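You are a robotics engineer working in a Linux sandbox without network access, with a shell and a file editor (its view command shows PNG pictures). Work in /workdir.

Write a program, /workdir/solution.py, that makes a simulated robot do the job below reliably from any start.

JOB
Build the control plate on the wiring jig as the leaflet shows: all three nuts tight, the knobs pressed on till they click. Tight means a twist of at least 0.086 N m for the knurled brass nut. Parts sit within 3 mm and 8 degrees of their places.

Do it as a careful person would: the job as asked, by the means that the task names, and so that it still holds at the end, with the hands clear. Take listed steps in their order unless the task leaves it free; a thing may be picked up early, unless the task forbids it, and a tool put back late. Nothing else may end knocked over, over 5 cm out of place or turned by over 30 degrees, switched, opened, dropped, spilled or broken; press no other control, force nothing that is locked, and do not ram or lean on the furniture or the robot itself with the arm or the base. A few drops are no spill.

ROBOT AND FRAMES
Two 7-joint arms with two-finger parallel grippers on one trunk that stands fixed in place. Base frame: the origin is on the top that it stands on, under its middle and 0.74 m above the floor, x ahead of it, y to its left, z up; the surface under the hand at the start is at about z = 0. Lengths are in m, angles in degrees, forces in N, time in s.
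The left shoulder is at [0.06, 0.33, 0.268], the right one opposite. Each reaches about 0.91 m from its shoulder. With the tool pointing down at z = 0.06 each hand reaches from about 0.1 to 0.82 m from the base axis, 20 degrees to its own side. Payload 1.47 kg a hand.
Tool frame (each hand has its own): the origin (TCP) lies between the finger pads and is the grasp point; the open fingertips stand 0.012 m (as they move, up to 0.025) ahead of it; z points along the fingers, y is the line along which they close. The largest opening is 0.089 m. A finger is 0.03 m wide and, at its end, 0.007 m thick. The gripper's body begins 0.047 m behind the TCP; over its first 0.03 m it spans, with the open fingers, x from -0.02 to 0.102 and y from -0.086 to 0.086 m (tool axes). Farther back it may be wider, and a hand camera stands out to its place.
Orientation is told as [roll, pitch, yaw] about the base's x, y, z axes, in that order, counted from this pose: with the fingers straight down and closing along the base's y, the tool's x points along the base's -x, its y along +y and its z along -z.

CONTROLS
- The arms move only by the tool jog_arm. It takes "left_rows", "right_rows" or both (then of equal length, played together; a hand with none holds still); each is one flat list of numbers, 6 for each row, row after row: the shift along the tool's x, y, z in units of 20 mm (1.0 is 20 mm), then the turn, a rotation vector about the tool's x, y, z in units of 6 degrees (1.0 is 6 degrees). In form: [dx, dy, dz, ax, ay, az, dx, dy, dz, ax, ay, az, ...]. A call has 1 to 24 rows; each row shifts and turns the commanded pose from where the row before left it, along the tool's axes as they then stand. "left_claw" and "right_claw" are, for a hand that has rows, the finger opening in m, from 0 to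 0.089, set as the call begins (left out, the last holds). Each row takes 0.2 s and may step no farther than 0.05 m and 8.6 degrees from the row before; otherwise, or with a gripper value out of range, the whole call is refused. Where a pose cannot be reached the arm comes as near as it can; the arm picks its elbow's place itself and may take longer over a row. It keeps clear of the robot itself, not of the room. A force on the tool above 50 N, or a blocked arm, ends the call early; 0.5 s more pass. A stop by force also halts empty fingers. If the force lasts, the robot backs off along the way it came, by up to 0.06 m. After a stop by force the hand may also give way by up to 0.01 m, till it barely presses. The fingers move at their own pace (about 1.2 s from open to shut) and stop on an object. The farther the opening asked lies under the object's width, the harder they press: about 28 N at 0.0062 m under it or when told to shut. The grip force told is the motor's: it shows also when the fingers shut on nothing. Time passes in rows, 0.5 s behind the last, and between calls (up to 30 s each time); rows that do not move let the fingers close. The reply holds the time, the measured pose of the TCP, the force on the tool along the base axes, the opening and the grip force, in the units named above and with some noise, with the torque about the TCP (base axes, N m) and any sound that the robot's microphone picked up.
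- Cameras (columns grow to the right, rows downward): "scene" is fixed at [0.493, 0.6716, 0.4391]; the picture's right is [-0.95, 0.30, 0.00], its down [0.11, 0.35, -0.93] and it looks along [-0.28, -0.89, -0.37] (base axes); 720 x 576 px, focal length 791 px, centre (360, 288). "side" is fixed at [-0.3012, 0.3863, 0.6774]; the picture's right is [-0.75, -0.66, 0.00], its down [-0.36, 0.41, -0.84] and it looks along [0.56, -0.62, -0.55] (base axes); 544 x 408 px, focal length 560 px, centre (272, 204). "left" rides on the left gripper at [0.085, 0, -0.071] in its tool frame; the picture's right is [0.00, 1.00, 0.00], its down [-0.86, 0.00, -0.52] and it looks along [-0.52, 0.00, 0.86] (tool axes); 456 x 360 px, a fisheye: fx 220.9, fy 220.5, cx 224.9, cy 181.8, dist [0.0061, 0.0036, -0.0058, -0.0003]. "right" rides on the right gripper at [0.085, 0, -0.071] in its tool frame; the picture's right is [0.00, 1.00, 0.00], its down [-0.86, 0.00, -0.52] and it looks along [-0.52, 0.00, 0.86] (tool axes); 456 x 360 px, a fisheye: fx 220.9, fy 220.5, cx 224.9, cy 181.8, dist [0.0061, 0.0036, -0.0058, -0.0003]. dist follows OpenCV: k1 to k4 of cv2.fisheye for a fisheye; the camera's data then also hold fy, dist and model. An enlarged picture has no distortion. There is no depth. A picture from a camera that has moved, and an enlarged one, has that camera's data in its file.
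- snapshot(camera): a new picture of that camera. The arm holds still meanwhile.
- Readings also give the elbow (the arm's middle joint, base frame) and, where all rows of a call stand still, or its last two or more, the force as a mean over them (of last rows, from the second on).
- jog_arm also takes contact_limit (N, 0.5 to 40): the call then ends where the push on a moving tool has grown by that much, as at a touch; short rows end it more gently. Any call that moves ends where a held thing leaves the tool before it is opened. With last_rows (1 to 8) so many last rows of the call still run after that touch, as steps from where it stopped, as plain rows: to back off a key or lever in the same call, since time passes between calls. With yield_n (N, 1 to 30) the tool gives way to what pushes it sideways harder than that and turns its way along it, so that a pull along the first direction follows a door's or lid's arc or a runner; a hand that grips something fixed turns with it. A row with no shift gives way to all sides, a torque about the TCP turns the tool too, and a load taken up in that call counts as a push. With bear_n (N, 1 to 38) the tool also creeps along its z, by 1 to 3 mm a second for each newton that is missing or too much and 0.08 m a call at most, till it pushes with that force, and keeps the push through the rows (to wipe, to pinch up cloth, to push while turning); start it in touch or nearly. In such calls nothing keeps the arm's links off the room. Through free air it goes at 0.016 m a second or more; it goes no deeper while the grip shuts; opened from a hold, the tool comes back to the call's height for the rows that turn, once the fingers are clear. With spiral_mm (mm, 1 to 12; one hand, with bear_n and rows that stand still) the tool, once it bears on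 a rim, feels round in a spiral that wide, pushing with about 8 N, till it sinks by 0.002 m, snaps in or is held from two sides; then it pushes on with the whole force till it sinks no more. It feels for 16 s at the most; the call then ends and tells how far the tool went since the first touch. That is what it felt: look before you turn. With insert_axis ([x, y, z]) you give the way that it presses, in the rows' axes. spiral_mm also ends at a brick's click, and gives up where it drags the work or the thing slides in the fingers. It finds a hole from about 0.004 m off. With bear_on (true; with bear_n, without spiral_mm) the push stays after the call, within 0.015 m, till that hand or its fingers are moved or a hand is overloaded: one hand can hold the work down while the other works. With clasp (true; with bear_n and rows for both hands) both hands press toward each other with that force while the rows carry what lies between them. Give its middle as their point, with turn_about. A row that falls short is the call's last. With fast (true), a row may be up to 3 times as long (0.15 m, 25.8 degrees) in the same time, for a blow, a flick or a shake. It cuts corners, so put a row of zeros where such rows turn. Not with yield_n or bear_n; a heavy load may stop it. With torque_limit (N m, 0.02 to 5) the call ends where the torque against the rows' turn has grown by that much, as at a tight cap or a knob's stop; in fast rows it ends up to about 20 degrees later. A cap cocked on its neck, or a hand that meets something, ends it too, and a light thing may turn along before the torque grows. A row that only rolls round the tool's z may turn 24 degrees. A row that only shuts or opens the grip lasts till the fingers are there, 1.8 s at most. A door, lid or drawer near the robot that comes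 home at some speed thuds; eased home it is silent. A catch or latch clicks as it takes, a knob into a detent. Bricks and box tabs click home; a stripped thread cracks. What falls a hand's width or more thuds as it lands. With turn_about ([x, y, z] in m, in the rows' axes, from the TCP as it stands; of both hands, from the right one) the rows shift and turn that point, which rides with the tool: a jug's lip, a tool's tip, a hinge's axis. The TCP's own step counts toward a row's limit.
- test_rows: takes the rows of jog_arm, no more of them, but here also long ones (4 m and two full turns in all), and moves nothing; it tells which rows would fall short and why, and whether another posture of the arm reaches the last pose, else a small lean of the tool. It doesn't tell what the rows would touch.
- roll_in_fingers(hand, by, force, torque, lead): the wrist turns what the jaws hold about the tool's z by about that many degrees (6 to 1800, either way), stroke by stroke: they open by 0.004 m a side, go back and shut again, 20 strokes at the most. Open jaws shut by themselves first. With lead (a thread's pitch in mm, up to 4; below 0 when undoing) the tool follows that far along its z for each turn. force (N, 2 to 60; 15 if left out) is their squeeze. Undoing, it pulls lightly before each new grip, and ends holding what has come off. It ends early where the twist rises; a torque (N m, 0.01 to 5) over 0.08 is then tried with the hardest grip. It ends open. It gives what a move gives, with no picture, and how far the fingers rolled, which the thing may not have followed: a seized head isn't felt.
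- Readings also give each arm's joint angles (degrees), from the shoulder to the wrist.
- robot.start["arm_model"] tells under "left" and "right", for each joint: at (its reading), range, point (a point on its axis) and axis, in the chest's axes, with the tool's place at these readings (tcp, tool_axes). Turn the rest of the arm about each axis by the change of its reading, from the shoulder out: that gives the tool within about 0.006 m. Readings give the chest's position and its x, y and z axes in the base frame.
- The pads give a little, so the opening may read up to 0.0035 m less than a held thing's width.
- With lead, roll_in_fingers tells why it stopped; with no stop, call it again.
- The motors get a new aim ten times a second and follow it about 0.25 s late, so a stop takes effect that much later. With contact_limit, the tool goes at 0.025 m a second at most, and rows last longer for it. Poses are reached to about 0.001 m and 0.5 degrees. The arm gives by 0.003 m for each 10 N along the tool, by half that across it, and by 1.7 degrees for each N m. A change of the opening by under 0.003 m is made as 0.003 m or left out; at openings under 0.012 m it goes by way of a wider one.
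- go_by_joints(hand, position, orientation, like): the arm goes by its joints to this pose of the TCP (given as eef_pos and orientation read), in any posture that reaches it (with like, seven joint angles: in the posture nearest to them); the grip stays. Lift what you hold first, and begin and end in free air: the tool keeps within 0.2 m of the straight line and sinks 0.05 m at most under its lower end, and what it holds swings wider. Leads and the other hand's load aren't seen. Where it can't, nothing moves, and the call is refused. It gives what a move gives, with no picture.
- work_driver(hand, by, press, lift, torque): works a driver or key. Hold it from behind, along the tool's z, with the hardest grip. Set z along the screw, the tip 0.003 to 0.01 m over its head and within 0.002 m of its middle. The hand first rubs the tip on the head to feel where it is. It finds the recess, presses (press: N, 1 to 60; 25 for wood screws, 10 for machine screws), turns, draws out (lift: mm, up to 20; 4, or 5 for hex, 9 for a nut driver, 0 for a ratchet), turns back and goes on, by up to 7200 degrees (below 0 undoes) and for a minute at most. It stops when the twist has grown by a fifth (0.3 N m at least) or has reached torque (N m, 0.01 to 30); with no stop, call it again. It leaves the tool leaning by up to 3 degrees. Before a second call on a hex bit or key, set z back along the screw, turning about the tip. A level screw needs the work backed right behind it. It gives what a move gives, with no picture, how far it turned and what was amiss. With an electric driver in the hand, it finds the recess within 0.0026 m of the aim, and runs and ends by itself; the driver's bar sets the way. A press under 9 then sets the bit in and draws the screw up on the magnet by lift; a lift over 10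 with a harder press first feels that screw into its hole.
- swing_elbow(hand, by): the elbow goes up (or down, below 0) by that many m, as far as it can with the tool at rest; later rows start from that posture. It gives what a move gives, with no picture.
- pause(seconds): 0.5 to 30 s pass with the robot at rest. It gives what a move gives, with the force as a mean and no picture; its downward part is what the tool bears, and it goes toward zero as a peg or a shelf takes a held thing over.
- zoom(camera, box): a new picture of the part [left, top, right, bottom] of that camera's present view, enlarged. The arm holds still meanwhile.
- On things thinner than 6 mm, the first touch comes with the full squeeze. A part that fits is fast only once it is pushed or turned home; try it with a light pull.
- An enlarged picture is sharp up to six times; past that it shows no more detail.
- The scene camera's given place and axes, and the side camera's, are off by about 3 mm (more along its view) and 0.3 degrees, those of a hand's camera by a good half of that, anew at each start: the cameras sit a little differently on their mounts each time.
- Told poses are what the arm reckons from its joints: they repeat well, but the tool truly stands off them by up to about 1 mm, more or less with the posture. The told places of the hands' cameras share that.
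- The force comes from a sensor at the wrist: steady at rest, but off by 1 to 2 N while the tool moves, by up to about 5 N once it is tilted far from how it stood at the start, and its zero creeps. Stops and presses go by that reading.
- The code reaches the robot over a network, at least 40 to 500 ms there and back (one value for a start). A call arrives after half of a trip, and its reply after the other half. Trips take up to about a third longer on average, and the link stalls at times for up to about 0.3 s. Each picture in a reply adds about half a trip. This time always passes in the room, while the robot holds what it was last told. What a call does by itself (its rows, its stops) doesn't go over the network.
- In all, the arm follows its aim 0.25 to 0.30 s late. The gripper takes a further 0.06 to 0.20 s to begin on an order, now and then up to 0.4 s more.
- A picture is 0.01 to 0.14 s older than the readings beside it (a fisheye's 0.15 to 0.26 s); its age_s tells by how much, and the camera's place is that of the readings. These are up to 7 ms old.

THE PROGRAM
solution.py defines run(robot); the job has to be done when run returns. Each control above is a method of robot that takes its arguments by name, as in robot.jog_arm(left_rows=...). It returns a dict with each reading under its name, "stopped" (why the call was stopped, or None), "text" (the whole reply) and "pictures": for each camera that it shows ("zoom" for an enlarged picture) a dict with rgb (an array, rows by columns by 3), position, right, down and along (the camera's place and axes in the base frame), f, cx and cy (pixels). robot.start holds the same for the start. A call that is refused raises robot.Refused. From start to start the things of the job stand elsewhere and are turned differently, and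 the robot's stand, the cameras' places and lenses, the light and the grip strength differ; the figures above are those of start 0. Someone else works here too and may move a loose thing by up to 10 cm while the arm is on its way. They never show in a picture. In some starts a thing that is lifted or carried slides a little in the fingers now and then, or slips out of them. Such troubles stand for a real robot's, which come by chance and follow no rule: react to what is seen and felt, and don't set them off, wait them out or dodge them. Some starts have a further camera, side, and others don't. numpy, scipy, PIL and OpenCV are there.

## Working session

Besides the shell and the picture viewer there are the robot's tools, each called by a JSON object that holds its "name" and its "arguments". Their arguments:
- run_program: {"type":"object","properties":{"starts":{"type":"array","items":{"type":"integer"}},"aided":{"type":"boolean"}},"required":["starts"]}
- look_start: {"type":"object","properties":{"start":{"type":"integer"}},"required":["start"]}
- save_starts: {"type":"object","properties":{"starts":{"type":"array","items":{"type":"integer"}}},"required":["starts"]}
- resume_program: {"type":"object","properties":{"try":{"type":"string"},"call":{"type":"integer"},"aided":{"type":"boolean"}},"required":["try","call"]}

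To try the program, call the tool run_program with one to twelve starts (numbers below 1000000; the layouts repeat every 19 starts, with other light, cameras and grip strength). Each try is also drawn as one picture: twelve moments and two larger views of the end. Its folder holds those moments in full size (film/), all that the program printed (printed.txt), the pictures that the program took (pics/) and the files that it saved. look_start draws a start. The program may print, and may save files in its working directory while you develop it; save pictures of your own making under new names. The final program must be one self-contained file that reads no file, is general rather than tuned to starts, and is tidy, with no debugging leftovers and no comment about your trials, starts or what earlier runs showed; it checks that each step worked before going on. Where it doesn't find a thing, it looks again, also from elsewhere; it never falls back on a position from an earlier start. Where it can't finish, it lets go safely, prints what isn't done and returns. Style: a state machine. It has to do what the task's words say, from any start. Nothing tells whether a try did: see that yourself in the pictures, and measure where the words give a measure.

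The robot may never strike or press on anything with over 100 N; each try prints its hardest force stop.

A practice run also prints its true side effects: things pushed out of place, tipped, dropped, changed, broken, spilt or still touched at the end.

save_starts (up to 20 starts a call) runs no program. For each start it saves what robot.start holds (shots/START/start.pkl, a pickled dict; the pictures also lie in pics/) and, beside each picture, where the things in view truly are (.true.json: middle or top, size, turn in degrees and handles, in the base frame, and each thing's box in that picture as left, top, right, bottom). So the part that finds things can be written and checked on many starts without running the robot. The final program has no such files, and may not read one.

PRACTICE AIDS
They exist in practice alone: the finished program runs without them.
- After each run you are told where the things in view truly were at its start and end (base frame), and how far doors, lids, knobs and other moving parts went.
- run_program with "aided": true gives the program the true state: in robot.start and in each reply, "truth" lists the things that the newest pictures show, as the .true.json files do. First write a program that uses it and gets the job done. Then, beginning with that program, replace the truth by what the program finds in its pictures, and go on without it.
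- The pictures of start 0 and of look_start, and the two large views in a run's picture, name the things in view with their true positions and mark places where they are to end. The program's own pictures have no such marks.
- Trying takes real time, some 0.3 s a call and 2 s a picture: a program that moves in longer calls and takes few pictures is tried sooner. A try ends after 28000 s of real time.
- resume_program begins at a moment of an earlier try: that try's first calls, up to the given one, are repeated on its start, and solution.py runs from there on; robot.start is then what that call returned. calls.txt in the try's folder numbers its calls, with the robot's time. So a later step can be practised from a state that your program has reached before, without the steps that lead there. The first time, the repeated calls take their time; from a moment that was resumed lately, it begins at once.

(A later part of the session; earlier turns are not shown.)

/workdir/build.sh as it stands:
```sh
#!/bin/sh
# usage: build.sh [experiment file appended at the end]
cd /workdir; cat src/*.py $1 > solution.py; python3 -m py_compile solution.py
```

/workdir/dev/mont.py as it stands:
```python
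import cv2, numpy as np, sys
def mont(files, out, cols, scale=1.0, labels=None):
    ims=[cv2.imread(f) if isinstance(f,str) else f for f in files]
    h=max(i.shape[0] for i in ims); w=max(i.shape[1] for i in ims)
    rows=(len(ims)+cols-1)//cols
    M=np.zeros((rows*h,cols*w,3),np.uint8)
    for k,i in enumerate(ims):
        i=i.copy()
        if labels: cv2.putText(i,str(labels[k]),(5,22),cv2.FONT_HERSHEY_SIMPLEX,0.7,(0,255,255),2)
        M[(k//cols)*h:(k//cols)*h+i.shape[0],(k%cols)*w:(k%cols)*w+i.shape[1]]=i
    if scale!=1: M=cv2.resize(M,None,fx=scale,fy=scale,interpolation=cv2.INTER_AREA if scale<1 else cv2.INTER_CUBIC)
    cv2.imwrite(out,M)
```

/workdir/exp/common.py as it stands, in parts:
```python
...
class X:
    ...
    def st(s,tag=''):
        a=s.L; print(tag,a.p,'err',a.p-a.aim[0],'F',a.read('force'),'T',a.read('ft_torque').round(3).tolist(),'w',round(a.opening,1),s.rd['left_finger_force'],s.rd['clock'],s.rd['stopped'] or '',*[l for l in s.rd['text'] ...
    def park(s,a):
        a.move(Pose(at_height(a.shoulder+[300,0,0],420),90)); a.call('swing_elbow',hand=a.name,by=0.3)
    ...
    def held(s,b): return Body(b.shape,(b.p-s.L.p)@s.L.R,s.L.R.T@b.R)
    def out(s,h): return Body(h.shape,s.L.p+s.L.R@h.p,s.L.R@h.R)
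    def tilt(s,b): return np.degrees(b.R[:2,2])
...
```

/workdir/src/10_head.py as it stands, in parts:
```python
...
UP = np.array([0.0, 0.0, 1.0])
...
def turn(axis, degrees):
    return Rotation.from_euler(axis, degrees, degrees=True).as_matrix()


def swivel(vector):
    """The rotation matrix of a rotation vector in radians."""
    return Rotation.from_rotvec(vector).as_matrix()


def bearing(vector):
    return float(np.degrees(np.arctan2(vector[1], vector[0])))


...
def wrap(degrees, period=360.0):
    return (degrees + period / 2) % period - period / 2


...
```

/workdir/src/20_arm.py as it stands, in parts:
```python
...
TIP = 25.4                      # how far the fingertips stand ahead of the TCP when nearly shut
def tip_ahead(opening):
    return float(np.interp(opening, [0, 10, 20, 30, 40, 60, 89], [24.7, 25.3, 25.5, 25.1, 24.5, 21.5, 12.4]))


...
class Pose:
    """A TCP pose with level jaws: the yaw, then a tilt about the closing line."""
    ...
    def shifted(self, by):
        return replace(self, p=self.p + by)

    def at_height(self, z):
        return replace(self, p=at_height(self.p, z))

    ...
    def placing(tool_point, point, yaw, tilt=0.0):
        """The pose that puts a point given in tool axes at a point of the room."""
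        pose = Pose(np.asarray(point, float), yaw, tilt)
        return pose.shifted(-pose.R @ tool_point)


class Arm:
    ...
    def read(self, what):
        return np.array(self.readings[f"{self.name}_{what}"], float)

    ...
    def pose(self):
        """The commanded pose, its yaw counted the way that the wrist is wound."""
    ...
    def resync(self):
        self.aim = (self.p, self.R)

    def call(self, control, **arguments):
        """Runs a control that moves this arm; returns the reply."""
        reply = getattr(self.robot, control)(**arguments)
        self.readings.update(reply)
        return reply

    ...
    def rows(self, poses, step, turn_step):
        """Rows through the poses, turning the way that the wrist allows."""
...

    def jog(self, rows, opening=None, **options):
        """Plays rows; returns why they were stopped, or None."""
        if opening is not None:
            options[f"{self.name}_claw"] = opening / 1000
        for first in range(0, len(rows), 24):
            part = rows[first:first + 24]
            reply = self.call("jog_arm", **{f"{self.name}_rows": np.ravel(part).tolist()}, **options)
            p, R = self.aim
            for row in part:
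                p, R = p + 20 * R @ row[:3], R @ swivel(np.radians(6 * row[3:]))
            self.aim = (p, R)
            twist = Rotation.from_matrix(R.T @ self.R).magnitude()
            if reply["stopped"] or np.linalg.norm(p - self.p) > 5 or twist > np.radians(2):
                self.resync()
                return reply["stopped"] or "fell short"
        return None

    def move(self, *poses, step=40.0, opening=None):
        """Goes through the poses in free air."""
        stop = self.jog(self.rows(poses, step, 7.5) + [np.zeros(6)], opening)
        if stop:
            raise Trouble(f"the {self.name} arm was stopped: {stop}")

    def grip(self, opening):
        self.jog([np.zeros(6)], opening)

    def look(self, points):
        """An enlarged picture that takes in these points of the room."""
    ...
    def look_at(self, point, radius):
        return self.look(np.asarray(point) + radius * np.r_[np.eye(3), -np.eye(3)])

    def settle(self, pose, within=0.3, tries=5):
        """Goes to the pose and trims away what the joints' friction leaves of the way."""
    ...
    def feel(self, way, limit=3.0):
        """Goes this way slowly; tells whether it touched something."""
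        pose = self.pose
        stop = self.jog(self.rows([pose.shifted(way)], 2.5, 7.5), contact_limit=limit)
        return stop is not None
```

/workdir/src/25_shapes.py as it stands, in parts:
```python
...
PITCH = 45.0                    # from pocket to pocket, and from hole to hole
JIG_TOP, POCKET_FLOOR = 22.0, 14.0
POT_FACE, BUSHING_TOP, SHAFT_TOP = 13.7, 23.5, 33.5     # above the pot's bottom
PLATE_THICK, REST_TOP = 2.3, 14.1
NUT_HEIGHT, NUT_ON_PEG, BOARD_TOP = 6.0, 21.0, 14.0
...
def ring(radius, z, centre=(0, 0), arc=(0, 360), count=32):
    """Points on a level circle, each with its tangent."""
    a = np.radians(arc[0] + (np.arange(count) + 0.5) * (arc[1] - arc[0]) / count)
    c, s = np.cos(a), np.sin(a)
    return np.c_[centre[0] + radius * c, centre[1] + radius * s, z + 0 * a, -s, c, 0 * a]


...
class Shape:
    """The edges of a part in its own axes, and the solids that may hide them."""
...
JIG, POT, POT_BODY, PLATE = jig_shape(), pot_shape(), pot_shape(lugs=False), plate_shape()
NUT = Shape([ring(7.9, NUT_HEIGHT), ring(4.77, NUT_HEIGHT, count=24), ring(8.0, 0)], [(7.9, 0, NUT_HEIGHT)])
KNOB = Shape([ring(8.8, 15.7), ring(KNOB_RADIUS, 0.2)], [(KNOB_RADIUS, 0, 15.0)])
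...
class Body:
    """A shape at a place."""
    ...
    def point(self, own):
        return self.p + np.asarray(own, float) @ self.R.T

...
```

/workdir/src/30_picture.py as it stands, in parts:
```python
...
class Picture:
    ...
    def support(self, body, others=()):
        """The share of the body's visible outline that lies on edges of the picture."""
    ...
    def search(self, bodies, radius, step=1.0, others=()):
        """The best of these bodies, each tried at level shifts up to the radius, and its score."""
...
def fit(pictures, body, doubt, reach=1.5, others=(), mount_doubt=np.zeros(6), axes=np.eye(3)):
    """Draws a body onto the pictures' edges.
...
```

{"name": "run_program", "arguments": {"starts": [0]}}

```text
start 0: the program ran to its end; ended at 137 s after 84 calls; force stops 0; side effects: none; picture: runs/012_start0/film.png
truly, at the start (base frame, m): control pot middle [0.162, -0.144, 0.017], turned 150.0 degrees; control pot middle [0.438, 0.035, 0.017], turned 178.0 degrees; control pot middle [0.362, 0.151, 0.017], turned 81.0 degrees; control plate middle [0.387, -0.115, 0.015], turned -85.0 degrees; knurled brass nut middle [0.18, -0.25, 0.024], turned 91.0 degrees; black dome knob middle [0.416, -0.124, 0.009], turned -134.0 degrees; knurled brass nut middle [0.229, -0.249, 0.024], turned 91.0 degrees; black dome knob middle [0.46, -0.348, 0.009], turned -23.0 degrees; knurled brass nut middle [0.279, -0.249, 0.024], turned 91.0 degrees; black dome knob middle [0.18, -0.089, 0.009], turned 29.0 degrees; control plate leaflet middle [0.603, -0.174, 0.133], turned -88.0 degrees; plate rest middle [0.387, -0.115, 0.007], turned -85.0 degrees; knob board middle [0.23, -0.277, 0.013], turned -89.0 degrees; pole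 piece middle [0.394, 0.296, 0.021], turned -90.0 degrees; pole piece middle [0.362, 0.296, 0.021], turned -90.0 degrees; pole piece middle [0.33, 0.296, 0.021], turned -90.0 degrees
truly, at the end (base frame, m): control pot middle [0.301, -0.025, 0.03], turned -90.0 degrees; control pot middle [0.301, -0.07, 0.03], turned -89.0 degrees; control pot middle [0.301, -0.114, 0.03], turned -90.0 degrees; control plate middle [0.387, -0.115, 0.015], turned -85.0 degrees; knurled brass nut middle [0.18, -0.25, 0.024], turned 91.0 degrees; black dome knob middle [0.416, -0.124, 0.009], turned -134.0 degrees; knurled brass nut middle [0.229, -0.249, 0.024], turned 91.0 degrees; black dome knob middle [0.46, -0.348, 0.009], turned -23.0 degrees; knurled brass nut middle [0.279, -0.249, 0.024], turned 91.0 degrees; black dome knob middle [0.18, -0.089, 0.009], turned 29.0 degrees; plate rest middle [0.387, -0.115, 0.007], turned -85.0 degrees; knob board middle [0.23, -0.277, 0.013], turned -89.0 degrees; control plate leaflet middle [0.603, -0.174, 0.133], turned -88.0 degrees; pole piece middle [0.298, 0.296, 0.021], turned -90.0 degrees; pole piece middle [0.33, 0.296, 0.021], turned -90.0 degrees; pole piece middle [0.266, 0.296, 0.021], turned -90.0 degrees
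147745
open [305.7 -69.6  52.4] err [ 0.1 -0.3  0.3] F [ 0.1 -0.8  0.9] T [0.06, 0.0, 0.0] w 17.5 0.1 105.5 
seated [ 0.78  0.53 -0.71] [ 0.25 -0.2 ] 0.774396254735052 0.7968715711686204
pot [357.76 152.75  -0.11] -9.3 0.82 0.86 0.82
pot [357.54 152.67  -0.11] -9.1 0.82 0.83 0.81
over [357.4 152.7  45.7] err [-0.14  0.03 -0.3 ] F [-0.3 -0.5  0.1] T [0.08, -0.04, 0.0] w 17.5 0.1 116.3 
touch [357.6 152.5  39.3] err [0. 0. 0.] F [-0.7 -0.4  0.8] T [0.09, -0.08, 0.0] w 17.5 0.1 117.9 stopped in row 5 (left hand): the force on the tool changed by as much as was asked; the commanded pose now lies on the row's line, as far along as the tool got stopped in row 5 (left hand): the force on the tool changed by as much as was asked; the commanded pose now lies on the row's line, as far along as the tool got
grip [357.6 152.5  39.3] err [0. 0. 0.] F [-0.5 -0.3  0.1] T [0.08, -0.09, 0.0] w 9.0 27.8 119.3 
held [-0.02 -0.29 39.4 ]
inhand [-0.44  0.05 39.25] [0.3 0.5] 178.92549518292938 0.7175248128201195
jig here [-0.01  0.13  0.  ] 0.8417949839740468
above [ 305.2 -112.8   62.1] err [ 0.5  -0.5  -1.21] F [-0.3 -0.4 -0.3] T [0.06, -0.05, 0.0] w 9.0 27.9 130.5 
miss [-0.15 -0.01 -0.3 ]
down [ 305.2 -113.5   61.1] err [0. 0. 0.] F [-0.5 -1.4  0.1] T [0.05, -0.03, -0.01] w 9.0 27.8 131.7 stopped in row 3 (left hand): the force on the tool changed by as much as was asked; the commanded pose now lies on the row's line, as far along as the tool got stopped in row 3 (left hand): the force on the tool changed by as much as was asked; the commanded pose now lies on the row's line, as far along as the tool got
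bottom z 21.848491219369834
spiral [ 305.4 -114.3   52.2] err [0. 0. 0.] F [-0.6 -1.5  0.2] T [0.07, -0.05, -0.01] w 9.0 27.9 134.2 stopped in row 3 (left hand): it sank and bears again, or is held from two sides; the commanded pose is now the measured one the left tool went since the first touch: [-0.0001, 0.0, -0.0082] stopped in row 3 (left hand): it sank and bears again, or is held from two sides; the commanded pose is now the measured one
bottom z 12.947251872841989
open [ 305.6 -114.4   52.4] err [ 0.2 -0.1  0.2] F [-0.1 -0.4  0.5] T [0.04, -0.08, -0.01] w 17.5 0.0 135.5 
seated [ 0.27  0.71 -0.19] [-0.41  0.21] -0.19232507229105522 0.7154373494910924
STATE [305.8424256069368, -69.66682444290663, 21.627741125235378] 179.94552990692145 [0.11643611097911098, -1.4759541821572908, -3.1497782504543426, 0.00040033316281383333, 0.0001758641459747828, 0.00032150157706750166]
```

```bash
cd /workdir; cat runs/012_start0/printed.txt | cut -c1-260 | head -40
```

```text
jig [305.84 -69.67  21.63] 179.94552990692145 [0.88, 0.85, 0.7, 0.74, 0.9, 0.85] [ 2.89  0.12 -1.93] [0.02 0.01 0.02]
each [[-0.23, 0.01], [-0.08, -0.12], [0.02, 0.34], [0.4, -0.09], [0.03, -0.03], [-0.01, 0.14]]
pot [ 160.2  -147.25   -0.08] 60.3 0.88 0.88 0.84
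pot [ 159.85 -148.46   -0.01] 60.1 0.76 0.81 0.79
over [ 159.6 -149.2   46.5] err [-0.06 -0.71  0.5 ] F [-0.2 -0.4  0.2] T [0.06, -0.02, 0.0] w 17.9 0.0 43.5 
touch [ 159.5 -149.2   39.3] err [0. 0. 0.] F [-0.2 -0.2  0.9] T [0.07, -0.05, 0.0] w 17.9 0.1 45.1 stopped in row 5 (left hand): the force on the tool changed by as much as was asked; the commanded pose now lies on the row's line, as far along as the tool got
grip [ 159.4 -149.2   39.3] err [-0.1  0.   0. ] F [-0.3 -0.4  0.2] T [0.06, -0.05, 0.0] w 9.0 28.1 46.6 
held [ 0.93  0.02 39.31]
inhand [ 0.29  0.15 39.35] [0.72 0.19] 179.94912080279727 0.7249749286239863
jig here [0.11 0.01 0.  ] 0.7832421216467603
above [306.4 -24.8  62.5] err [ 0.67 -0.21  0.51] F [-0.3 -0.5 -0.2] T [0.07, -0.05, -0.01] w 9.0 28.1 61.9 
miss [0.11 0.01 0.04]
down [306.3 -24.8  52.4] err [0. 0. 0.] F [-0.3 -0.4  0.5] T [0.07, -0.04, 0.01] w 9.0 28.1 63.7 stopped in row 6 (left hand): the force on the tool changed by as much as was asked; the commanded pose now lies on the row's line, as far along as the tool got st
bottom z 13.048225166054507
open [306.3 -24.9  52.5] err [ 0.  -0.1  0.1] F [-0.3 -0.3  0.6] T [0.03, -0.04, 0.0] w 17.5 0.1 65.0 
seated [ 0.48  0.15 -0.45] [0.53 0.21] -0.07509477476193638 0.768044983873234
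pot [439.27  31.27  -0.1 ] 88.3 0.87 0.85 0.85
pot [438.81  30.57  -0.07] 88.3 0.74 0.8 0.79
over [438.9  30.4  46.2] err [ 0.09 -0.17  0.2 ] F [-0.3 -0.5  0.2] T [0.07, -0.04, 0.01] w 17.5 0.0 79.0 
touch [439.   30.2  39.3] err [0. 0. 0.] F [-0.6 -0.7  0.6] T [0.07, -0.1, -0.01] w 17.5 0.0 80.7 stopped in row 5 (left hand): the force on the tool changed by as much as was asked; the commanded pose now lies on the row's line, as far along as the tool got s
grip [438.9  30.3  39.3] err [-0.1  0.1  0. ] F [-0.5 -0.5  0.2] T [0.09, -0.06, 0.0] w 9.0 28.2 82.0 
held [ 0.06 -0.03 39.38]
inhand [-0.35  0.26 39.2 ] [1.39 0.23] -179.88802288023336 0.7093064166848219
jig here [0.14 0.25 0.  ] 0.7914210825663875
above [306.8 -69.1  62.3] err [-0.12  0.15  0.38] F [-0.4 -0.5 -0.4] T [0.09, -0.05, -0.01] w 9.0 28.4 97.9 
miss [-0.34  0.57 -0.03]
down [307.9 -69.8  61.1] err [0. 0. 0.] F [-0.4 -0.4  0.3] T [0.1, -0.05, 0.0] w 9.0 28.0 99.1 stopped in row 3 (left hand): the force on the tool changed by as much as was asked; the commanded pose now lies on the row's line, as far along as the tool got stop
bottom z 21.89651372031168
spiral [305.6 -69.3  52.1] err [0. 0. 0.] F [-0.6 -0.1  1. ] T [0.08, -0.01, -0.01] w 9.0 27.6 104.2 stopped in row 3 (left hand): it sank and bears again, or is held from two sides; the commanded pose is now the measured one the left tool went since the first
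bottom z 12.897066340147745
open [305.7 -69.6  52.4] err [ 0.1 -0.3  0.3] F [ 0.1 -0.8  0.9] T [0.06, 0.0, 0.0] w 17.5 0.1 105.5 
seated [ 0.78  0.53 -0.71] [ 0.25 -0.2 ] 0.774396254735052 0.7968715711686204
pot [357.76 152.75  -0.11] -9.3 0.82 0.86 0.82
pot [357.54 152.67  -0.11] -9.1 0.82 0.83 0.81
over [357.4 152.7  45.7] err [-0.14  0.03 -0.3 ] F [-0.3 -0.5  0.1] T [0.08, -0.04, 0.0] w 17.5 0.1 116.3 
touch [357.6 152.5  39.3] err [0. 0. 0.] F [-0.7 -0.4  0.8] T [0.09, -0.08, 0.0] w 17.5 0.1 117.9 stopped in row 5 (left hand): the force on the tool changed by as much as was asked; the commanded pose now lies on the row's line, as far along as the tool got s
grip [357.6 152.5  39.3] err [0. 0. 0.] F [-0.5 -0.3  0.1] T [0.08, -0.09, 0.0] w 9.0 27.8 119.3 
held [-0.02 -0.29 39.4 ]
inhand [-0.44  0.05 39.25] [0.3 0.5] 178.92549518292938 0.7175248128201195
jig here [-0.01  0.13  0.  ] 0.8417949839740468
```

```bash
cd /workdir && python3 - <<'E'
s=open('src/20_arm.py').read()
old=s[s.index('    def jog(self'):s.index('    def move(self')]
new='''    def jog(self, rows, opening=None, **options):
        """Plays rows; returns why they were stopped, or None."""
        if opening is not None:
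            options[f"{self.name}_claw"] = opening / 1000
        for first in range(0, len(rows), 24):
            part = rows[first:first + 24]
            stop = self.call("jog_arm", **{f"{self.name}_rows": np.ravel(part).tolist()}, **options)["stopped"]
            start = self.aim[0]
            p, R = self.aim
            for row in part:
                p, R = p + 20 * R @ row[:3], R @ swivel(np.radians(6 * row[3:]))
            if stop and "on the row's line" in stop:
                way = (p - start) / max(np.linalg.norm(p - start), 1e-9)
                p = start + way * (way @ (self.p - start))
            self.aim = (p, R)
            astray = np.linalg.norm(p - self.p) > 5 or Rotation.from_matrix(R.T @ self.R).magnitude() > 0.035
            if astray or (stop and "on the row's line" not in stop):
                self.resync()
            if stop or astray:
                return stop or "fell short"
        return None

'''
s=s.replace(old,new); open('src/20_arm.py','w').write(s)
s=open('src/25_shapes.py').read().replace('22.0, 14.0','22.0, 13.0'); open('src/25_shapes.py','w').write(s)
s=open('exp/common.py').read()
s=s.replace("s.rd['stopped'] or '',*[l for l in s.rd['text'].split('\\n') if not l.startswith(('left_','right_','chest','clock','left joints','right joints'))])","*[l.split('; the commanded')[0].replace('stopped in row','row').replace('the force on the tool changed by as much as was asked','touch') for l in s.rd['text'].split('\\n') if not l.startswith(('left_','right_','chest','clock','left joints','right joints'))])")
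s+='''
    def restore(s):
        s.jig=Body(JIG,np.array([305.842,-69.667,21.63]),turn('z',179.945)); s.L.mount=np.array([0.1164,-1.476,-3.1498,0.0004,0.000176,0.00032])
    def seated(s):
        L=s.L; blk=Body(Shape([],boxes=[([-38,-100,-22],[38,100,0])]),s.jig.p,s.jig.R); out=[]
        for k in (-1,0,1):
            b=Body(POT,s.jig.point([0,PITCH*k,-8.7]),s.jig.R); v=L.look_at(b.p+20*UP,26)
            b2=fit([v],b,[1,1,.2,2,2,5],others=[blk]); print('seated',b2.p-b.p,s.tilt(b2),wrap(b2.yaw-b.yaw),v.support(b2,[blk]),b2.point([0,0,23.5])); out.append(b2)
        return out
    def plate(s,xy,yaw,err=(0,0)):
        L=s.L; L.move(L.pose.at_height(110),Pose(at_height(s.jig.p,110),0),opening=89); pots=s.seated()
        c=Body(PLATE,at_height(xy,REST_TOP),turn('z',yaw)); L.move(Pose(at_height(xy,120),yaw+90),opening=48)
        v=L.look(c.point([[a,b,0] for a in(-25,25) for b in(-90,90)])); c,sc=v.search([replace(c,R=turn('z',yaw+a)) for a in(-2,-1,0,1,2)],6); c=fit([v],c,[2,2,.3,0,0,2]); print('plate',c.p,c.yaw,sc,v.support(c))
        po=Pose(at_height(c.p,REST_TOP-1.5+tip_ahead(34)),c.yaw+90); L.move(po.shifted(25*UP)); L.settle(po.shifted(8*UP)); L.feel(-8*UP); s.st('at'); L.grip(20); s.st('grip'); h=s.held(c); print('held',h.p)
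        L.move(L.pose.at_height(100)); L.move(Pose(at_height(s.jig.p,100),90),Pose(at_height(s.jig.p,76),90))
        b=s.out(h); v=L.look(b.point([[a,c,0] for a in(-25,25) for c in(-60,90)])); b=fit([v],b,[2,1,.5,1,2,2],axes=L.R); h=s.held(b); print('inhand',h.p,s.tilt(b),b.yaw,v.support(b))
        T=np.array([q.point([0,0,23.5]) for q in pots]); t=T.mean(0); yaw=90+wrap(bearing(T[0]-T[2])-90-b.yaw,180); print(t,yaw)
        po=Pose.placing(h.p,at_height(t,49)+[*err,0],yaw); L.settle(po); L.feel(-9*UP); s.st('shafts'); L.settle(po.shifted(-10.5*UP)); print('miss',L.p-po.p); L.feel(-15*UP); s.st('down'); print('bottom z',s.out(h).p[2])
        if s.out(h).p[2]>28.5:
            L.jog([np.zeros(6)]*3,bear_n=4,spiral_mm=2); L.resync(); s.st('spiral'); print('bottom z',s.out(h).p[2])
        L.grip(44); s.st('open'); L.move(L.pose.at_height(110),opening=44)
        b=Body(PLATE,at_height(t,26.7),b.R); v=L.look(b.point([[a,c,0] for a in(-25,25) for c in(-90,90)])); b=fit([v],b,[1,1,2,3,3,2]); print('placed',b.p,s.tilt(b),b.yaw,v.support(b))
    def nut_pick(s,xy):
        L=s.L; L.move(L.pose.at_height(100),Pose(at_height(xy,100),120),Pose(at_height(xy,75),120),opening=26)
        c=Body(NUT,at_height(xy,NUT_ON_PEG)); v=L.look_at(c.p,22); c,sc=v.search([c],8,.5); c=fit([v],c,[2,2,.3,0,0,0],reach=1); print('nut',c.p,sc,v.support(c))
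        L.settle(Pose(at_height(c.p,NUT_ON_PEG+TIP+9),120)); L.feel(-7.6*UP); s.st('at'); L.grip(8); s.st('grip'); h=s.held(c); print('held',h.p)
        L.move(L.pose.shifted(12*UP),step=3); L.move(L.pose.at_height(100)); s.st('lift'); return h
    def nut_place(s,h,k,err=(0,0)):
        L=s.L; t=s.jig.point([0,PITCH*k,-8.7]); L.move(Pose(at_height(t,100),90),Pose(at_height(t,80),90))
        b=s.out(h); v=L.look([b.p+[a,c,z] for a in(-14,14) for c in(-14,14) for z in(-35,8)]); b=fit([v],b,[2,.5,.5,1,3,0],axes=L.R); h=s.held(b); print('inhand',h.p,s.tilt(b),v.support(b))
        STEM=Shape([ring(4.5,BUSHING_TOP,count=16),ring(2.3,SHAFT_TOP,count=12),ring(5,16,count=16)],[(4.5,16,BUSHING_TOP),(3.0,BUSHING_TOP,SHAFT_TOP-.6)])
        q=fit([v],Body(STEM,t),[1,1,.1,0,0,0],others=[b]); print('stem',q.p,v.support(q,[b]))
        po=Pose.placing(h.p,at_height(q.p,48)+[*err,0],90); L.settle(po); L.feel(-8*UP); L.settle(po.shifted(-9.5*UP)); print('miss',L.p-po.p); L.feel(-8*UP); s.st('down'); print('bottom z',s.out(h).p[2]); return h
'''
open('exp/common.py','w').write(s)
E
cat > exp/e3.py <<'E'
def run(robot):
    x=X(robot); x.restore(); L=x.L
    x.plate([387,-115],5)
    h=x.nut_pick([279,-249]); h=x.nut_place(h,0)
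    for i in range(4):
        r=L.call('roll_in_fingers',hand='left',by=1800,force=15,torque=0.11,lead=0.75); L.resync(); x.st('roll'); print(x.out(h).p,L.read('joint angles')); L.look_at(at_height(L.p,36),25)
E
cat exp/common.py exp/e3.py > /tmp/e.py; ./build.sh /tmp/e.py; tail -3 runs/012_start0/calls.txt
```

```text
82 135.5 s jog_arm
83 136.6 s jog_arm
84 136.7 s zoom
```

{"name": "resume_program", "arguments": {"try": "012_start0", "call": 84}}

```text
start 0: the program ran to its end; ended at 414 s after 57 calls; force stops 0; side effects: none; picture: runs/013_start0/film.png
truly, at the start (base frame, m): control pot middle [0.162, -0.144, 0.017], turned 150.0 degrees; control pot middle [0.438, 0.035, 0.017], turned 178.0 degrees; control pot middle [0.362, 0.151, 0.017], turned 81.0 degrees; control plate middle [0.387, -0.115, 0.015], turned -85.0 degrees; knurled brass nut middle [0.18, -0.25, 0.024], turned 91.0 degrees; black dome knob middle [0.416, -0.124, 0.009], turned -134.0 degrees; knurled brass nut middle [0.229, -0.249, 0.024], turned 91.0 degrees; black dome knob middle [0.46, -0.348, 0.009], turned -23.0 degrees; knurled brass nut middle [0.279, -0.249, 0.024], turned 91.0 degrees; black dome knob middle [0.18, -0.089, 0.009], turned 29.0 degrees; control plate leaflet middle [0.603, -0.174, 0.133], turned -88.0 degrees; plate rest middle [0.387, -0.115, 0.007], turned -85.0 degrees; knob board middle [0.23, -0.277, 0.013], turned -89.0 degrees; pole piece middle [0.394, 0.296, 0.021], turned -90.0 degrees; pole piece middle [0.362, 0.296, 0.021], turned -90.0 degrees; pole piece middle [0.33, 0.296, 0.021], turned -90.0 degrees
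truly, at the end (base frame, m): control pot middle [0.301, -0.025, 0.03], turned -90.0 degrees; control pot middle [0.299, -0.07, 0.03], turned -94.0 degrees; control pot middle [0.301, -0.114, 0.03], turned -90.0 degrees; control plate middle [0.379, -0.115, 0.015], turned -90.0 degrees; knurled brass nut middle [0.18, -0.25, 0.024], turned 91.0 degrees; black dome knob middle [0.405, -0.126, 0.009], turned -134.0 degrees; knurled brass nut middle [0.229, -0.249, 0.024], turned 91.0 degrees; black dome knob middle [0.46, -0.348, 0.009], turned -23.0 degrees; knurled brass nut middle [0.304, -0.071, 0.032], turned 55.0 degrees; black dome knob middle [0.18, -0.089, 0.009], turned 29.0 degrees; plate rest middle [0.387, -0.115, 0.007], turned -85.0 degrees; knob board middle [0.23, -0.277, 0.013], turned -89.0 degrees; control plate leaflet middle [0.603, -0.174, 0.133], turned -88.0 degrees; pole piece middle [0.298, 0.296, 0.021], turned -90.0 degrees; pole piece middle [0.33, 0.296, 0.021], turned -90.0 degrees; pole piece middle [0.266, 0.296, 0.021], turned -90.0 degrees
.96 -114.09   36.42]
plate [ 387.75 -114.56   14.07] 4.985398144606477 0.9541125893592834 0.8386614813250459
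at [ 388.1 -114.8   41.6] err [0.15 0.39 0.  ] F [-0.3 -0.4  0.4] T [0.07, -0.04, -0.01] w 47.6 0.1 151.0 row 4 (left hand): touch
grip [ 389.  -115.3   43.5] err [ 1.05 -0.11  1.9 ] F [ 0.7 -0.2  2.5] T [0.0, -0.16, 0.0] w 19.9 0.3 152.3
held [-0.9   1.38 29.42]
inhand [-0.72  1.25 29.5 ] [0.16 0.59] -0.5140630092881161 0.1558952769844267
[306.87 -69.32  36.41] 90.48236718784733
shafts [307.9 -69.7  69.1] err [-0.1   0.71 -0.39] F [-0.4 -0.5 -0.1] T [0.09, -0.05, 0.0] w 19.5 0.0 162.4
miss [ -0.22   0.13 -10.4 ]
down [308.3 -69.3  52.5] err [ 0.18  0.73 -0.5 ] F [-0.5 -0.5 -0.2] T [0.09, -0.06, 0.0] w 19.5 0.1 165.3
bottom z 22.9990119104064
open [308.4 -69.4  52.6] err [ 0.28  0.63 -0.4 ] F [-0.4 -0.5 -0.3] T [0.08, -0.06, 0.0] w 43.7 0.0 166.8
placed [306.87 -69.01  26.49] [-0.17  1.59] -0.7851416107662342 0.21798003961920123
nut [ 280.1  -248.44   21.2 ] 0.8935739994049072 0.8847411455529339
at [ 280.8 -248.4   48.4] err [0.65 0.62 0.12] F [-0.7 -0.2 -0.2] T [0.06, -0.11, 0.0] w 25.7 0.1 177.8
grip [ 280.7 -248.3   48.4] err [0.55 0.72 0.12] F [-0.7 -0.2 -0.3] T [0.04, -0.12, 0.0] w 16.4 21.9 179.0
held [-0.08  0.69 27.2 ]
lift [ 280.1 -248.6  100.2] err [-0.05  0.42  0.2 ] F [-0.6 -0.4 -0.3] T [0.08, -0.09, -0.01] w 16.4 22.5 181.8
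inhand [-0.46 -0.74 26.88] [ 0.51 -1.24] 0.9554521112008736
stem [306.47 -68.96  12.94] 0.822219496142069
miss [ 0.16  0.12 -9.08]
down [305.6 -69.4  61. ] err [-0.14  0.02  0.  ] F [-0.4 -0.5 -0.1] T [0.06, -0.07, -0.01] w 16.4 22.2 193.6 row 4 (left hand): touch
bottom z 34.12721776343901
roll [302.6 -69.4  59.5] err [0. 0. 0.] F [-0.5 -0.2 -0.1] T [0.06, -0.07, 0.0] w 25.7 0.1 254.7 fingers rolled: 1060.0 strokes: 7
[302.33 -70.28  32.62] [   3.9   26.    55.5  127.8  -33.7   41.1 -167.7]
roll [301.9 -69.8  58.5] err [0. 0. 0.] F [ 0.1 -0.3 -0.4] T [0.06, -0.01, 0.0] w 25.7 0.0 315.8 fingers rolled: 900.0 strokes: 6
[301.69 -70.9   31.63] [   1.2   27.9   58.3  128.   -37.1   41.5 -166.2]
roll [303. -71.  62.] err [0. 0. 0.] F [ 0.1 -1.1 -0.1] T [0.06, -0.01, 0.01] w 5.9 26.9 352.1 fingers rolled: 182.0 strokes: 3 stopped: the grip shut on nothing
[303.92 -70.79  35.13] [ 28.5  17.   30.3 128.8 -14.5  36.6 -18.8]
roll [303.4 -70.5  63. ] err [0. 0. 0.] F [-0.1 -0.6 -0.6] T [0.11, -0.02, 0.0] w 12.9 0.1 413.3 fingers rolled: 890.0 strokes: 6
[302.83 -71.34  36.13] [  -2.1   30.9   62.3  126.5  -39.8   45.  -170.9]
```

```bash
cd /workdir; cat > dev/zm.py <<'E'
import sys,glob; sys.path.insert(0,'/workdir/dev')
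from mont import mont
d=glob.glob('/workdir/runs/%03d_*'%int(sys.argv[1]))[0]; F=sorted(glob.glob(d+'/pics/*_zoom.png'))
a=sys.argv[2] if len(sys.argv)>2 else '-8:'
F=eval('F[%s]'%a) if ':' in a else [f for f in F if str(int(f.split('/')[-1].split('_')[0])) in a.split(',')]
c=int(sys.argv[3]) if len(sys.argv)>3 else 4; sc=float(sys.argv[4]) if len(sys.argv)>4 else .7
mont(F,'/workdir/view/m1.png',c,sc,[f.split('/')[-1][:-9] for f in F])
E
python3 dev/zm.py 13 -9:-1
```

```text
(no output)
```

View /workdir/view/m1.png

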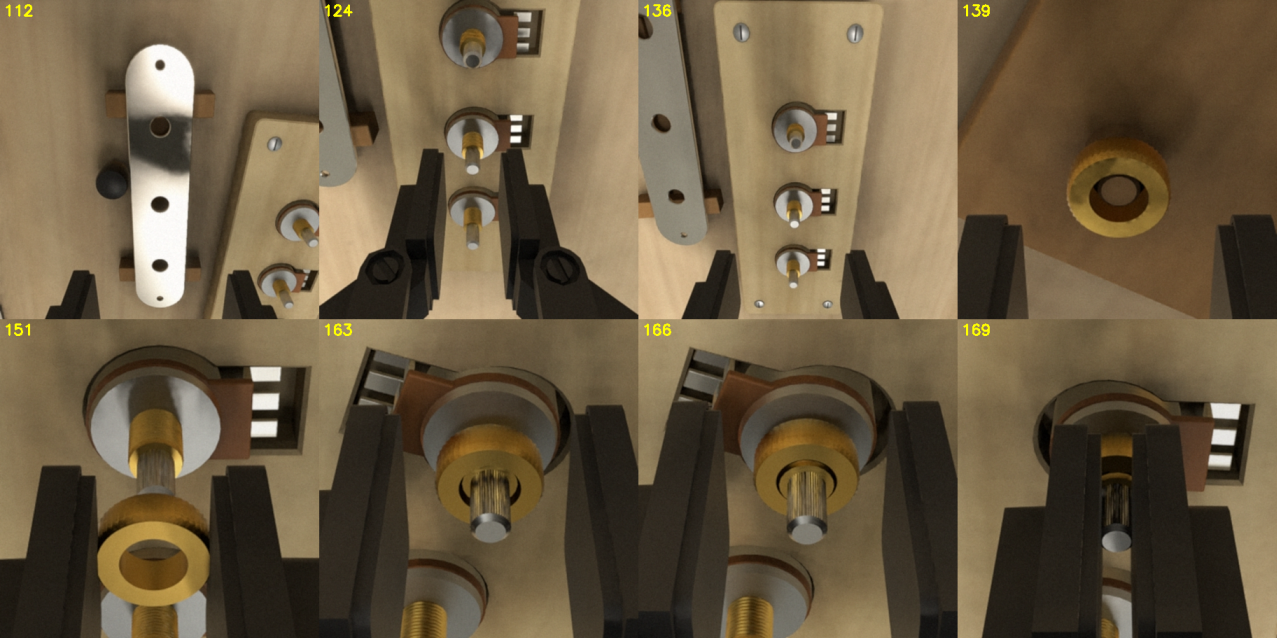

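```bash
cd /workdir && python3 - <<'E'
s=open('exp/common.py').read()
s=s.replace("po=Pose(at_height(c.p,REST_TOP-1.5+tip_ahead(34)),c.yaw+90)","po=Pose(at_height(c.point([0,22,0]),REST_TOP-1.5+tip_ahead(34)),c.yaw+90)")
s=s.replace("def nut_place(s,h,k,err=(0,0)):","def nut_place(s,h,k,err=(0,0),Y=90):").replace("L.move(Pose(at_height(t,100),90),Pose(at_height(t,80),90))","L.move(Pose(at_height(t,100),Y),Pose(at_height(t,80),Y))").replace("at_height(q.p,48)+[*err,0],90)","at_height(q.p,48)+[*err,0],Y)")
open('exp/common.py','w').write(s)
E
cat > exp/e3.py <<'E'
def run(robot):
    x=X(robot); x.restore(); L=x.L
    x.plate([387,-115],5)
    h=x.nut_pick([279,-249]); h=x.nut_place(h,0,Y=180)
    for i in range(2):
        r=L.call('roll_in_fingers',hand='left',by=900,force=15,torque=0.11,lead=0.75); L.resync(); x.st('roll'); print(x.out(h).p,L.read('joint angles')); L.look_at(at_height(L.p,36),25)
E
cat exp/common.py exp/e3.py > /tmp/e.py; ./build.sh /tmp/e.py
```

```text
(no output)
```

{"name": "resume_program", "arguments": {"try": "012_start0", "call": 84}}

```text
start 0: the program ran to its end; ended at 309 s after 49 calls; force stops 0; side effects: none; picture: runs/014_start0/film.png
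truly, at the start (base frame, m): control pot middle [0.162, -0.144, 0.017], turned 150.0 degrees; control pot middle [0.438, 0.035, 0.017], turned 178.0 degrees; control pot middle [0.362, 0.151, 0.017], turned 81.0 degrees; control plate middle [0.387, -0.115, 0.015], turned -85.0 degrees; knurled brass nut middle [0.18, -0.25, 0.024], turned 91.0 degrees; black dome knob middle [0.416, -0.124, 0.009], turned -134.0 degrees; knurled brass nut middle [0.229, -0.249, 0.024], turned 91.0 degrees; black dome knob middle [0.46, -0.348, 0.009], turned -23.0 degrees; knurled brass nut middle [0.279, -0.249, 0.024], turned 91.0 degrees; black dome knob middle [0.18, -0.089, 0.009], turned 29.0 degrees; control plate leaflet middle [0.603, -0.174, 0.133], turned -88.0 degrees; plate rest middle [0.387, -0.115, 0.007], turned -85.0 degrees; knob board middle [0.23, -0.277, 0.013], turned -89.0 degrees; pole piece middle [0.394, 0.296, 0.021], turned -90.0 degrees; pole piece middle [0.362, 0.296, 0.021], turned -90.0 degrees; pole piece middle [0.33, 0.296, 0.021], turned -90.0 degrees
truly, at the end (base frame, m): control pot middle [0.3, -0.025, 0.03], turned -88.0 degrees; control pot middle [0.297, -0.069, 0.03], turned -90.0 degrees; control pot middle [0.297, -0.115, 0.03], turned -90.0 degrees; control plate middle [0.303, -0.069, 0.028], turned -91.0 degrees; knurled brass nut middle [0.18, -0.25, 0.024], turned 91.0 degrees; black dome knob middle [0.416, -0.124, 0.009], turned -134.0 degrees; knurled brass nut middle [0.229, -0.249, 0.024], turned 91.0 degrees; black dome knob middle [0.46, -0.348, 0.009], turned -23.0 degrees; knurled brass nut middle [0.302, -0.069, 0.033], turned 145.0 degrees; black dome knob middle [0.18, -0.089, 0.009], turned 29.0 degrees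; plate rest middle [0.387, -0.115, 0.007], turned -85.0 degrees; knob board middle [0.23, -0.277, 0.013], turned -89.0 degrees; control plate leaflet middle [0.603, -0.174, 0.133], turned -88.0 degrees; pole piece middle [0.362, 0.296, 0.021], turned -90.0 degrees; pole piece middle [0.394, 0.296, 0.021], turned -90.0 degrees; drilled pole block middle [0.33, 0.32, 0.009], turned -90.0 degrees
 0.42 -0.02] [ 0.3  -0.17] 1.0615782778583593 0.804233749913843 [306.9  -69.32  36.41]
seated [ 0.92  0.57 -0.05] [ 0.4  -0.11] -0.04131735046692597 0.825532921019042 [ 306.88 -114.14   36.37]
plate [ 387.94 -114.83   14.05] 4.954389904528432 0.9538454413414001 0.8224811437318197
at [386.2 -92.6  37.6] err [-0.01  0.47  0.42] F [-0.4 -0.4 -0.3] T [0.08, -0.05, 0.0] w 47.6 0.1 150.8
grip [386.3 -92.7  37.8] err [0.09 0.37 0.62] F [-0.9 -0.1  0.5] T [0.15, -0.01, 0.0] w 33.5 28.4 152.3
held [22.23  0.21 23.71]
inhand [22.33 -0.29 23.67] [-0.05 -0.19] 0.30464907527988316 0.5975964936279831
[306.85 -69.34  36.39] 89.76404912389926
shafts [306.8 -47.1  64.1] err [ 0.15 -0.08  0.43] F [-0.2 -0.3 -1.3] T [0.07, -0.03, 0.0] w 33.5 27.5 158.0
miss [  0.05   0.02 -10.07]
down [306.2 -47.4  58.9] err [-0.45 -0.38  0.  ] F [-0.5 -0.3 -1.1] T [0.08, -0.07, -0.02] w 33.5 28.1 160.4 row 4 (left hand): touch
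bottom z 35.14800474244991
spiral [305.3 -46.   50.8] err [0. 0. 0.] F [ 0.2 -1.2  0.5] T [0.09, -0.06, -0.02] w 33.5 28.0 167.7 the left tool went since the first touch: [-0.0011, 0.0011, 0.0] row 3 (left hand): it sank and bears again, or is held from two sides
bottom z 27.085986894752313
open [305.2 -45.9  50.7] err [-0.1  0.1 -0.1] F [-0.3 -0.2 -0.1] T [0.03, -0.05, -0.01] w 44.1 0.0 169.0
placed [306.11 -68.78  27.56] [-0.15  0.12] 0.180762171391831 0.6217859543370865
nut [ 280.56 -248.25   21.16] 0.9127258658409119 0.8794953526528305
at [ 281.  -248.3   47.1] err [ 0.1   0.15 -0.22] F [-0.5 -0.3 -0.1] T [0.05, -0.08, 0.01] w 26.1 0.0 176.9
grip [ 281.  -248.4   47.4] err [0.1  0.05 0.08] F [-0.4 -0.1  0.2] T [0.05, -0.06, 0.0] w 16.4 20.9 178.4
held [-0.4   0.21 26.24]
lift [ 280.9 -248.1  100.2] err [0.   0.35 0.2 ] F [-0.8 -0.3 -0.4] T [0.06, -0.12, -0.01] w 16.4 20.7 181.3
inhand [ 0.78 -0.4  25.79] [ 0.47 -0.39] 0.9489370634627052
stem [305.07 -68.9   12.94] 0.8421639546424079
miss [  0.11   0.1  -10.29]
down [304.7 -69.3  60.4] err [0.31 0.37 0.  ] F [-0.2 -0.7 -0.2] T [0.05, -0.08, 0.0] w 16.4 21.2 195.8 row 4 (left hand): touch
bottom z 34.61183117681759
roll [304.3 -69.   57.7] err [0. 0. 0.] F [-0.5 -0.2 -0.1] T [0.06, -0.07, 0.0] w 25.7 0.0 247.7 fingers rolled: 900.0 strokes: 6
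[303.46 -69.53  31.91] [  18.7   20.    39.8  128.3  -20.4   37.7 -107.8]
roll [302.4 -68.3  56.3] err [0. 0. 0.] F [ 0.1 -0.5 -0.3] T [0.1, 0.01, -0.01] w 25.7 0.0 308.4 fingers rolled: 900.0 strokes: 6
[301.6  -69.    30.52] [  13.5   21.4   45.   128.8  -24.3   37.6 -105.3]
```

```bash
cd /workdir && cat > exp/e3.py <<'E'
import time
def run(robot):
    x=X(robot); x.restore(); L=x.L; t=x.jig.p+[0.3,0,0]
    for i in range(5):
        L.move(Pose(L.pose.p,205)); L.settle(Pose(at_height(t,L.pose.p[2]),205)); x.st('pre');  print(L.read('joint angles'))
        r=L.call('roll_in_fingers',hand='left',by=300,force=15,torque=0.11,lead=0.8); L.resync(); x.st('roll'); print(L.read('joint angles'),L.pose.yaw)
        if r['stopped']: break
    print(r['text'],r.keys())
    L.look_at(at_height(L.p,36),25)
E
cat exp/common.py exp/e3.py > /tmp/e.py; ./build.sh /tmp/e.py; tail -1 runs/014_start0/calls.txt
```

```text
133 308.5 s zoom
```

{"name": "resume_program", "arguments": {"try": "014_start0", "call": 133}}

```text
start 0: the program ran to its end; ended at 360 s after 12 calls; force stops 0; side effects: none; picture: runs/015_start0/film.png
truly, at the start (base frame, m): control pot middle [0.162, -0.144, 0.017], turned 150.0 degrees; control pot middle [0.438, 0.035, 0.017], turned 178.0 degrees; control pot middle [0.362, 0.151, 0.017], turned 81.0 degrees; control plate middle [0.387, -0.115, 0.015], turned -85.0 degrees; knurled brass nut middle [0.18, -0.25, 0.024], turned 91.0 degrees; black dome knob middle [0.416, -0.124, 0.009], turned -134.0 degrees; knurled brass nut middle [0.229, -0.249, 0.024], turned 91.0 degrees; black dome knob middle [0.46, -0.348, 0.009], turned -23.0 degrees; knurled brass nut middle [0.279, -0.249, 0.024], turned 91.0 degrees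; black dome knob middle [0.18, -0.089, 0.009], turned 29.0 degrees; control plate leaflet middle [0.603, -0.174, 0.133], turned -88.0 degrees; plate rest middle [0.387, -0.115, 0.007], turned -85.0 degrees; knob board middle [0.23, -0.277, 0.013], turned -89.0 degrees; pole piece middle [0.394, 0.296, 0.021], turned -90.0 degrees; pole piece middle [0.362, 0.296, 0.021], turned -90.0 degrees; pole piece middle [0.33, 0.296, 0.021], turned -90.0 degrees
truly, at the end (base frame, m): control pot middle [0.299, -0.025, 0.03], turned -87.0 degrees; control pot middle [0.299, -0.071, 0.03], turned -90.0 degrees; control pot middle [0.3, -0.115, 0.03], turned -90.0 degrees; control plate middle [0.304, -0.07, 0.028], turned -88.0 degrees; knurled brass nut middle [0.18, -0.25, 0.024], turned 91.0 degrees; black dome knob middle [0.416, -0.124, 0.009], turned -134.0 degrees; knurled brass nut middle [0.229, -0.249, 0.024], turned 91.0 degrees; black dome knob middle [0.46, -0.348, 0.009], turned -23.0 degrees; knurled brass nut middle [0.304, -0.071, 0.033], turned 152.0 degrees; black dome knob middle [0.18, -0.089, 0.009], turned 29.0 degrees; plate rest middle [0.387, -0.115, 0.007], turned -85.0 degrees; knob board middle [0.23, -0.277, 0.013], turned -89.0 degrees; control plate leaflet middle [0.603, -0.174, 0.133], turned -88.0 degrees; pole piece middle [0.362, 0.296, 0.021], turned -90.0 degrees; pole piece middle [0.394, 0.296, 0.021], turned -90.0 degrees; drilled pole block middle [0.33, 0.32, 0.009], turned -90.0 degrees
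pre [306.1 -69.4  56.5] err [-0.44  0.31  0.04] F [ 0.  -0.7 -0.6] T [0.13, 0.0, 0.0] w 25.7 0.0 321.2
[ 46.8  16.2  11.6 128.3  -5.3  36.2  87.2]
roll [304.  -69.9  55.4] err [0. 0. 0.] F [-0.3 -0.4 -0.4] T [0.08, -0.06, -0.01] w 25.7 0.0 340.1 fingers rolled: 300.0 strokes: 3
[ 28.3  18.5  30.5 127.9 -16.   37.4 -24.4] 85.29912734556416
pre [306.  -69.8  55.3] err [-0.14 -0.13 -0.1 ] F [-0.3 -0.5 -0.7] T [0.09, -0.06, 0.0] w 25.7 0.1 345.3
[ 46.2  16.2  12.1 128.5  -5.4  35.6  86.8]
roll [304.5 -70.4  54.9] err [0. 0. 0.] F [-0.1 -0.5 -0.3] T [0.09, -0.03, 0.0] w 25.7 0.1 359.5 fingers rolled: 41.0 strokes: 2 stopped: the twist at the wrist rose to the torque asked for
[ 47.6  16.2  11.  128.5  -5.3  35.7  93.9] 211.40000000000003
clock: 359.5
left_eef_pos: [0.3045, -0.0704, 0.0549]
left_orientation: [0.0, 0.0, -148.6]
left_force: [-0.1, -0.5, -0.3]
left_mean force: [-0.14, -0.33, -0.25]
left_ft_torque: [0.09, -0.03, 0.0]
left_width: 0.0257
left_finger_force: 0.1
left_joint angles: [47.6, 16.2, 11.0, 128.5, -5.3, 35.7, 93.9]
left_elbow: [0.1411, 0.2261, 0.5349]
right_eef_pos: [0.1299, -0.3301, 0.5599]
right_orientation: [0.0, 0.0, 89.8]
right_force: [-0.2, -0.3, -0.2]
right_mean force: [-0.22, -0.19, -0.15]
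right_ft_torque: [0.03, -0.04, -0.01]
right_width: 0.0889
right_finger_force: 0.0
right_joint angles: [-8.1, -48.0, 1.1, 90.9, 1.2, 137.2, 83.7]
right_elbow: [-0.1209, -0.303, 0.503]
chest position: [-0.0, -0.0, 0.268]
chest axes: [[1.0, 0.0, 0.0], [0.0, 1.0, 0.0], [0.0, 0.0, 1.0]]
fingers rolled: 41.0
strokes: 2
stopped: the twist at the wrist rose to the torque asked for dict_keys(['stopped', 'text', 'clock', 'left_eef_pos', 'left_orientation', 'left_force', 'left_mean force', 'left_ft_torque', 'left_width', 'left_finger_force', 'left_joint angles', 'left_elbow', 'right_eef_pos', 'right_orientation', 'right_force', 'right_mean force', 'right_ft_torque', 'right_width', 'right_finger_force', 'right_joint angles', 'right_elbow', 'chest position', 'chest axes', 'fingers rolled', 'strokes', 'pictures'])
```

```bash
cd /workdir
cat >> exp/common.py <<'E'
    def knob_pick(s,xy,Y=90):
        L=s.L; L.move(L.pose.at_height(100),Pose(at_height(xy,100),Y),Pose(at_height(xy,70),Y),opening=30)
        c=Body(KNOB,at_height(xy,0)); v=L.look_at(c.p+8*UP,24); c,sc=v.search([c],8,.5); c=fit([v],c,[2,2,.3,0,0,0],reach=1); print('knob',c.p,sc,v.support(c))
        L.settle(Pose(at_height(c.p,TIP+21),Y)); L.feel(-16*UP); s.st('at'); L.grip(8); s.st('grip'); h=s.held(c); print('held',h.p)
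        L.move(L.pose.at_height(110)); s.st('lift'); return h
    def knob_place(s,h,k,err=(0,0),Y=90):
        L=s.L; t=s.jig.point([0,PITCH*k,-8.7]); L.move(Pose(at_height(t,110),Y),Pose(at_height(t,96),Y))
        b=s.out(h); v=L.look([b.p+[a,c,z] for a in(-14,14) for c in(-14,14) for z in(-38,18)]); b=fit([v],b,[2,.5,.5,1,3,0],axes=L.R); h=s.held(b); print('inhand',h.p,s.tilt(b),v.support(b))
        STEM=Shape([ring(7.9,22.6),ring(4.77,22.6),ring(2.3,SHAFT_TOP,count=12)],[(7.9,16.6,22.6),(3.0,BUSHING_TOP,SHAFT_TOP-.6)])
        q,sc=v.search([Body(STEM,t)],5,.5,others=[b]); q=fit([v],q,[1,1,.1,0,0,0],others=[b]); print('stem',q.p,v.support(q,[b]))
        po=Pose.placing(h.p,at_height(q.p,49)+[*err,0],Y); L.settle(po); print('miss',L.p-po.p); L.feel(-14*UP); s.st('down'); print('bottom z',s.out(h).p[2]); return h
E
cat > exp/e3.py <<'E'
def run(robot):
    x=X(robot); x.restore(); L=x.L
    h=x.knob_pick([180,-89]); h=x.knob_place(h,0)
    for f in (6,12,20,30,38):
        L.jog([np.zeros(6)]*6,bear_n=f); L.resync(); x.st(f'bear{f}'); print('bottom z',x.out(h).p[2])
    L.grip(30); L.move(L.pose.at_height(85)); v=L.look_at(at_height(L.p,42),25)
    print([ (t['name'],t) for t in x.rd.get('truth',[]) if 'nut' in t['name'] or 'dome' in t['name']][:6])
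E
cat exp/common.py exp/e3.py > /tmp/e.py; ./build.sh /tmp/e.py; tail -1 runs/015_start0/calls.txt
```

```text
145 359.7 s zoom
```

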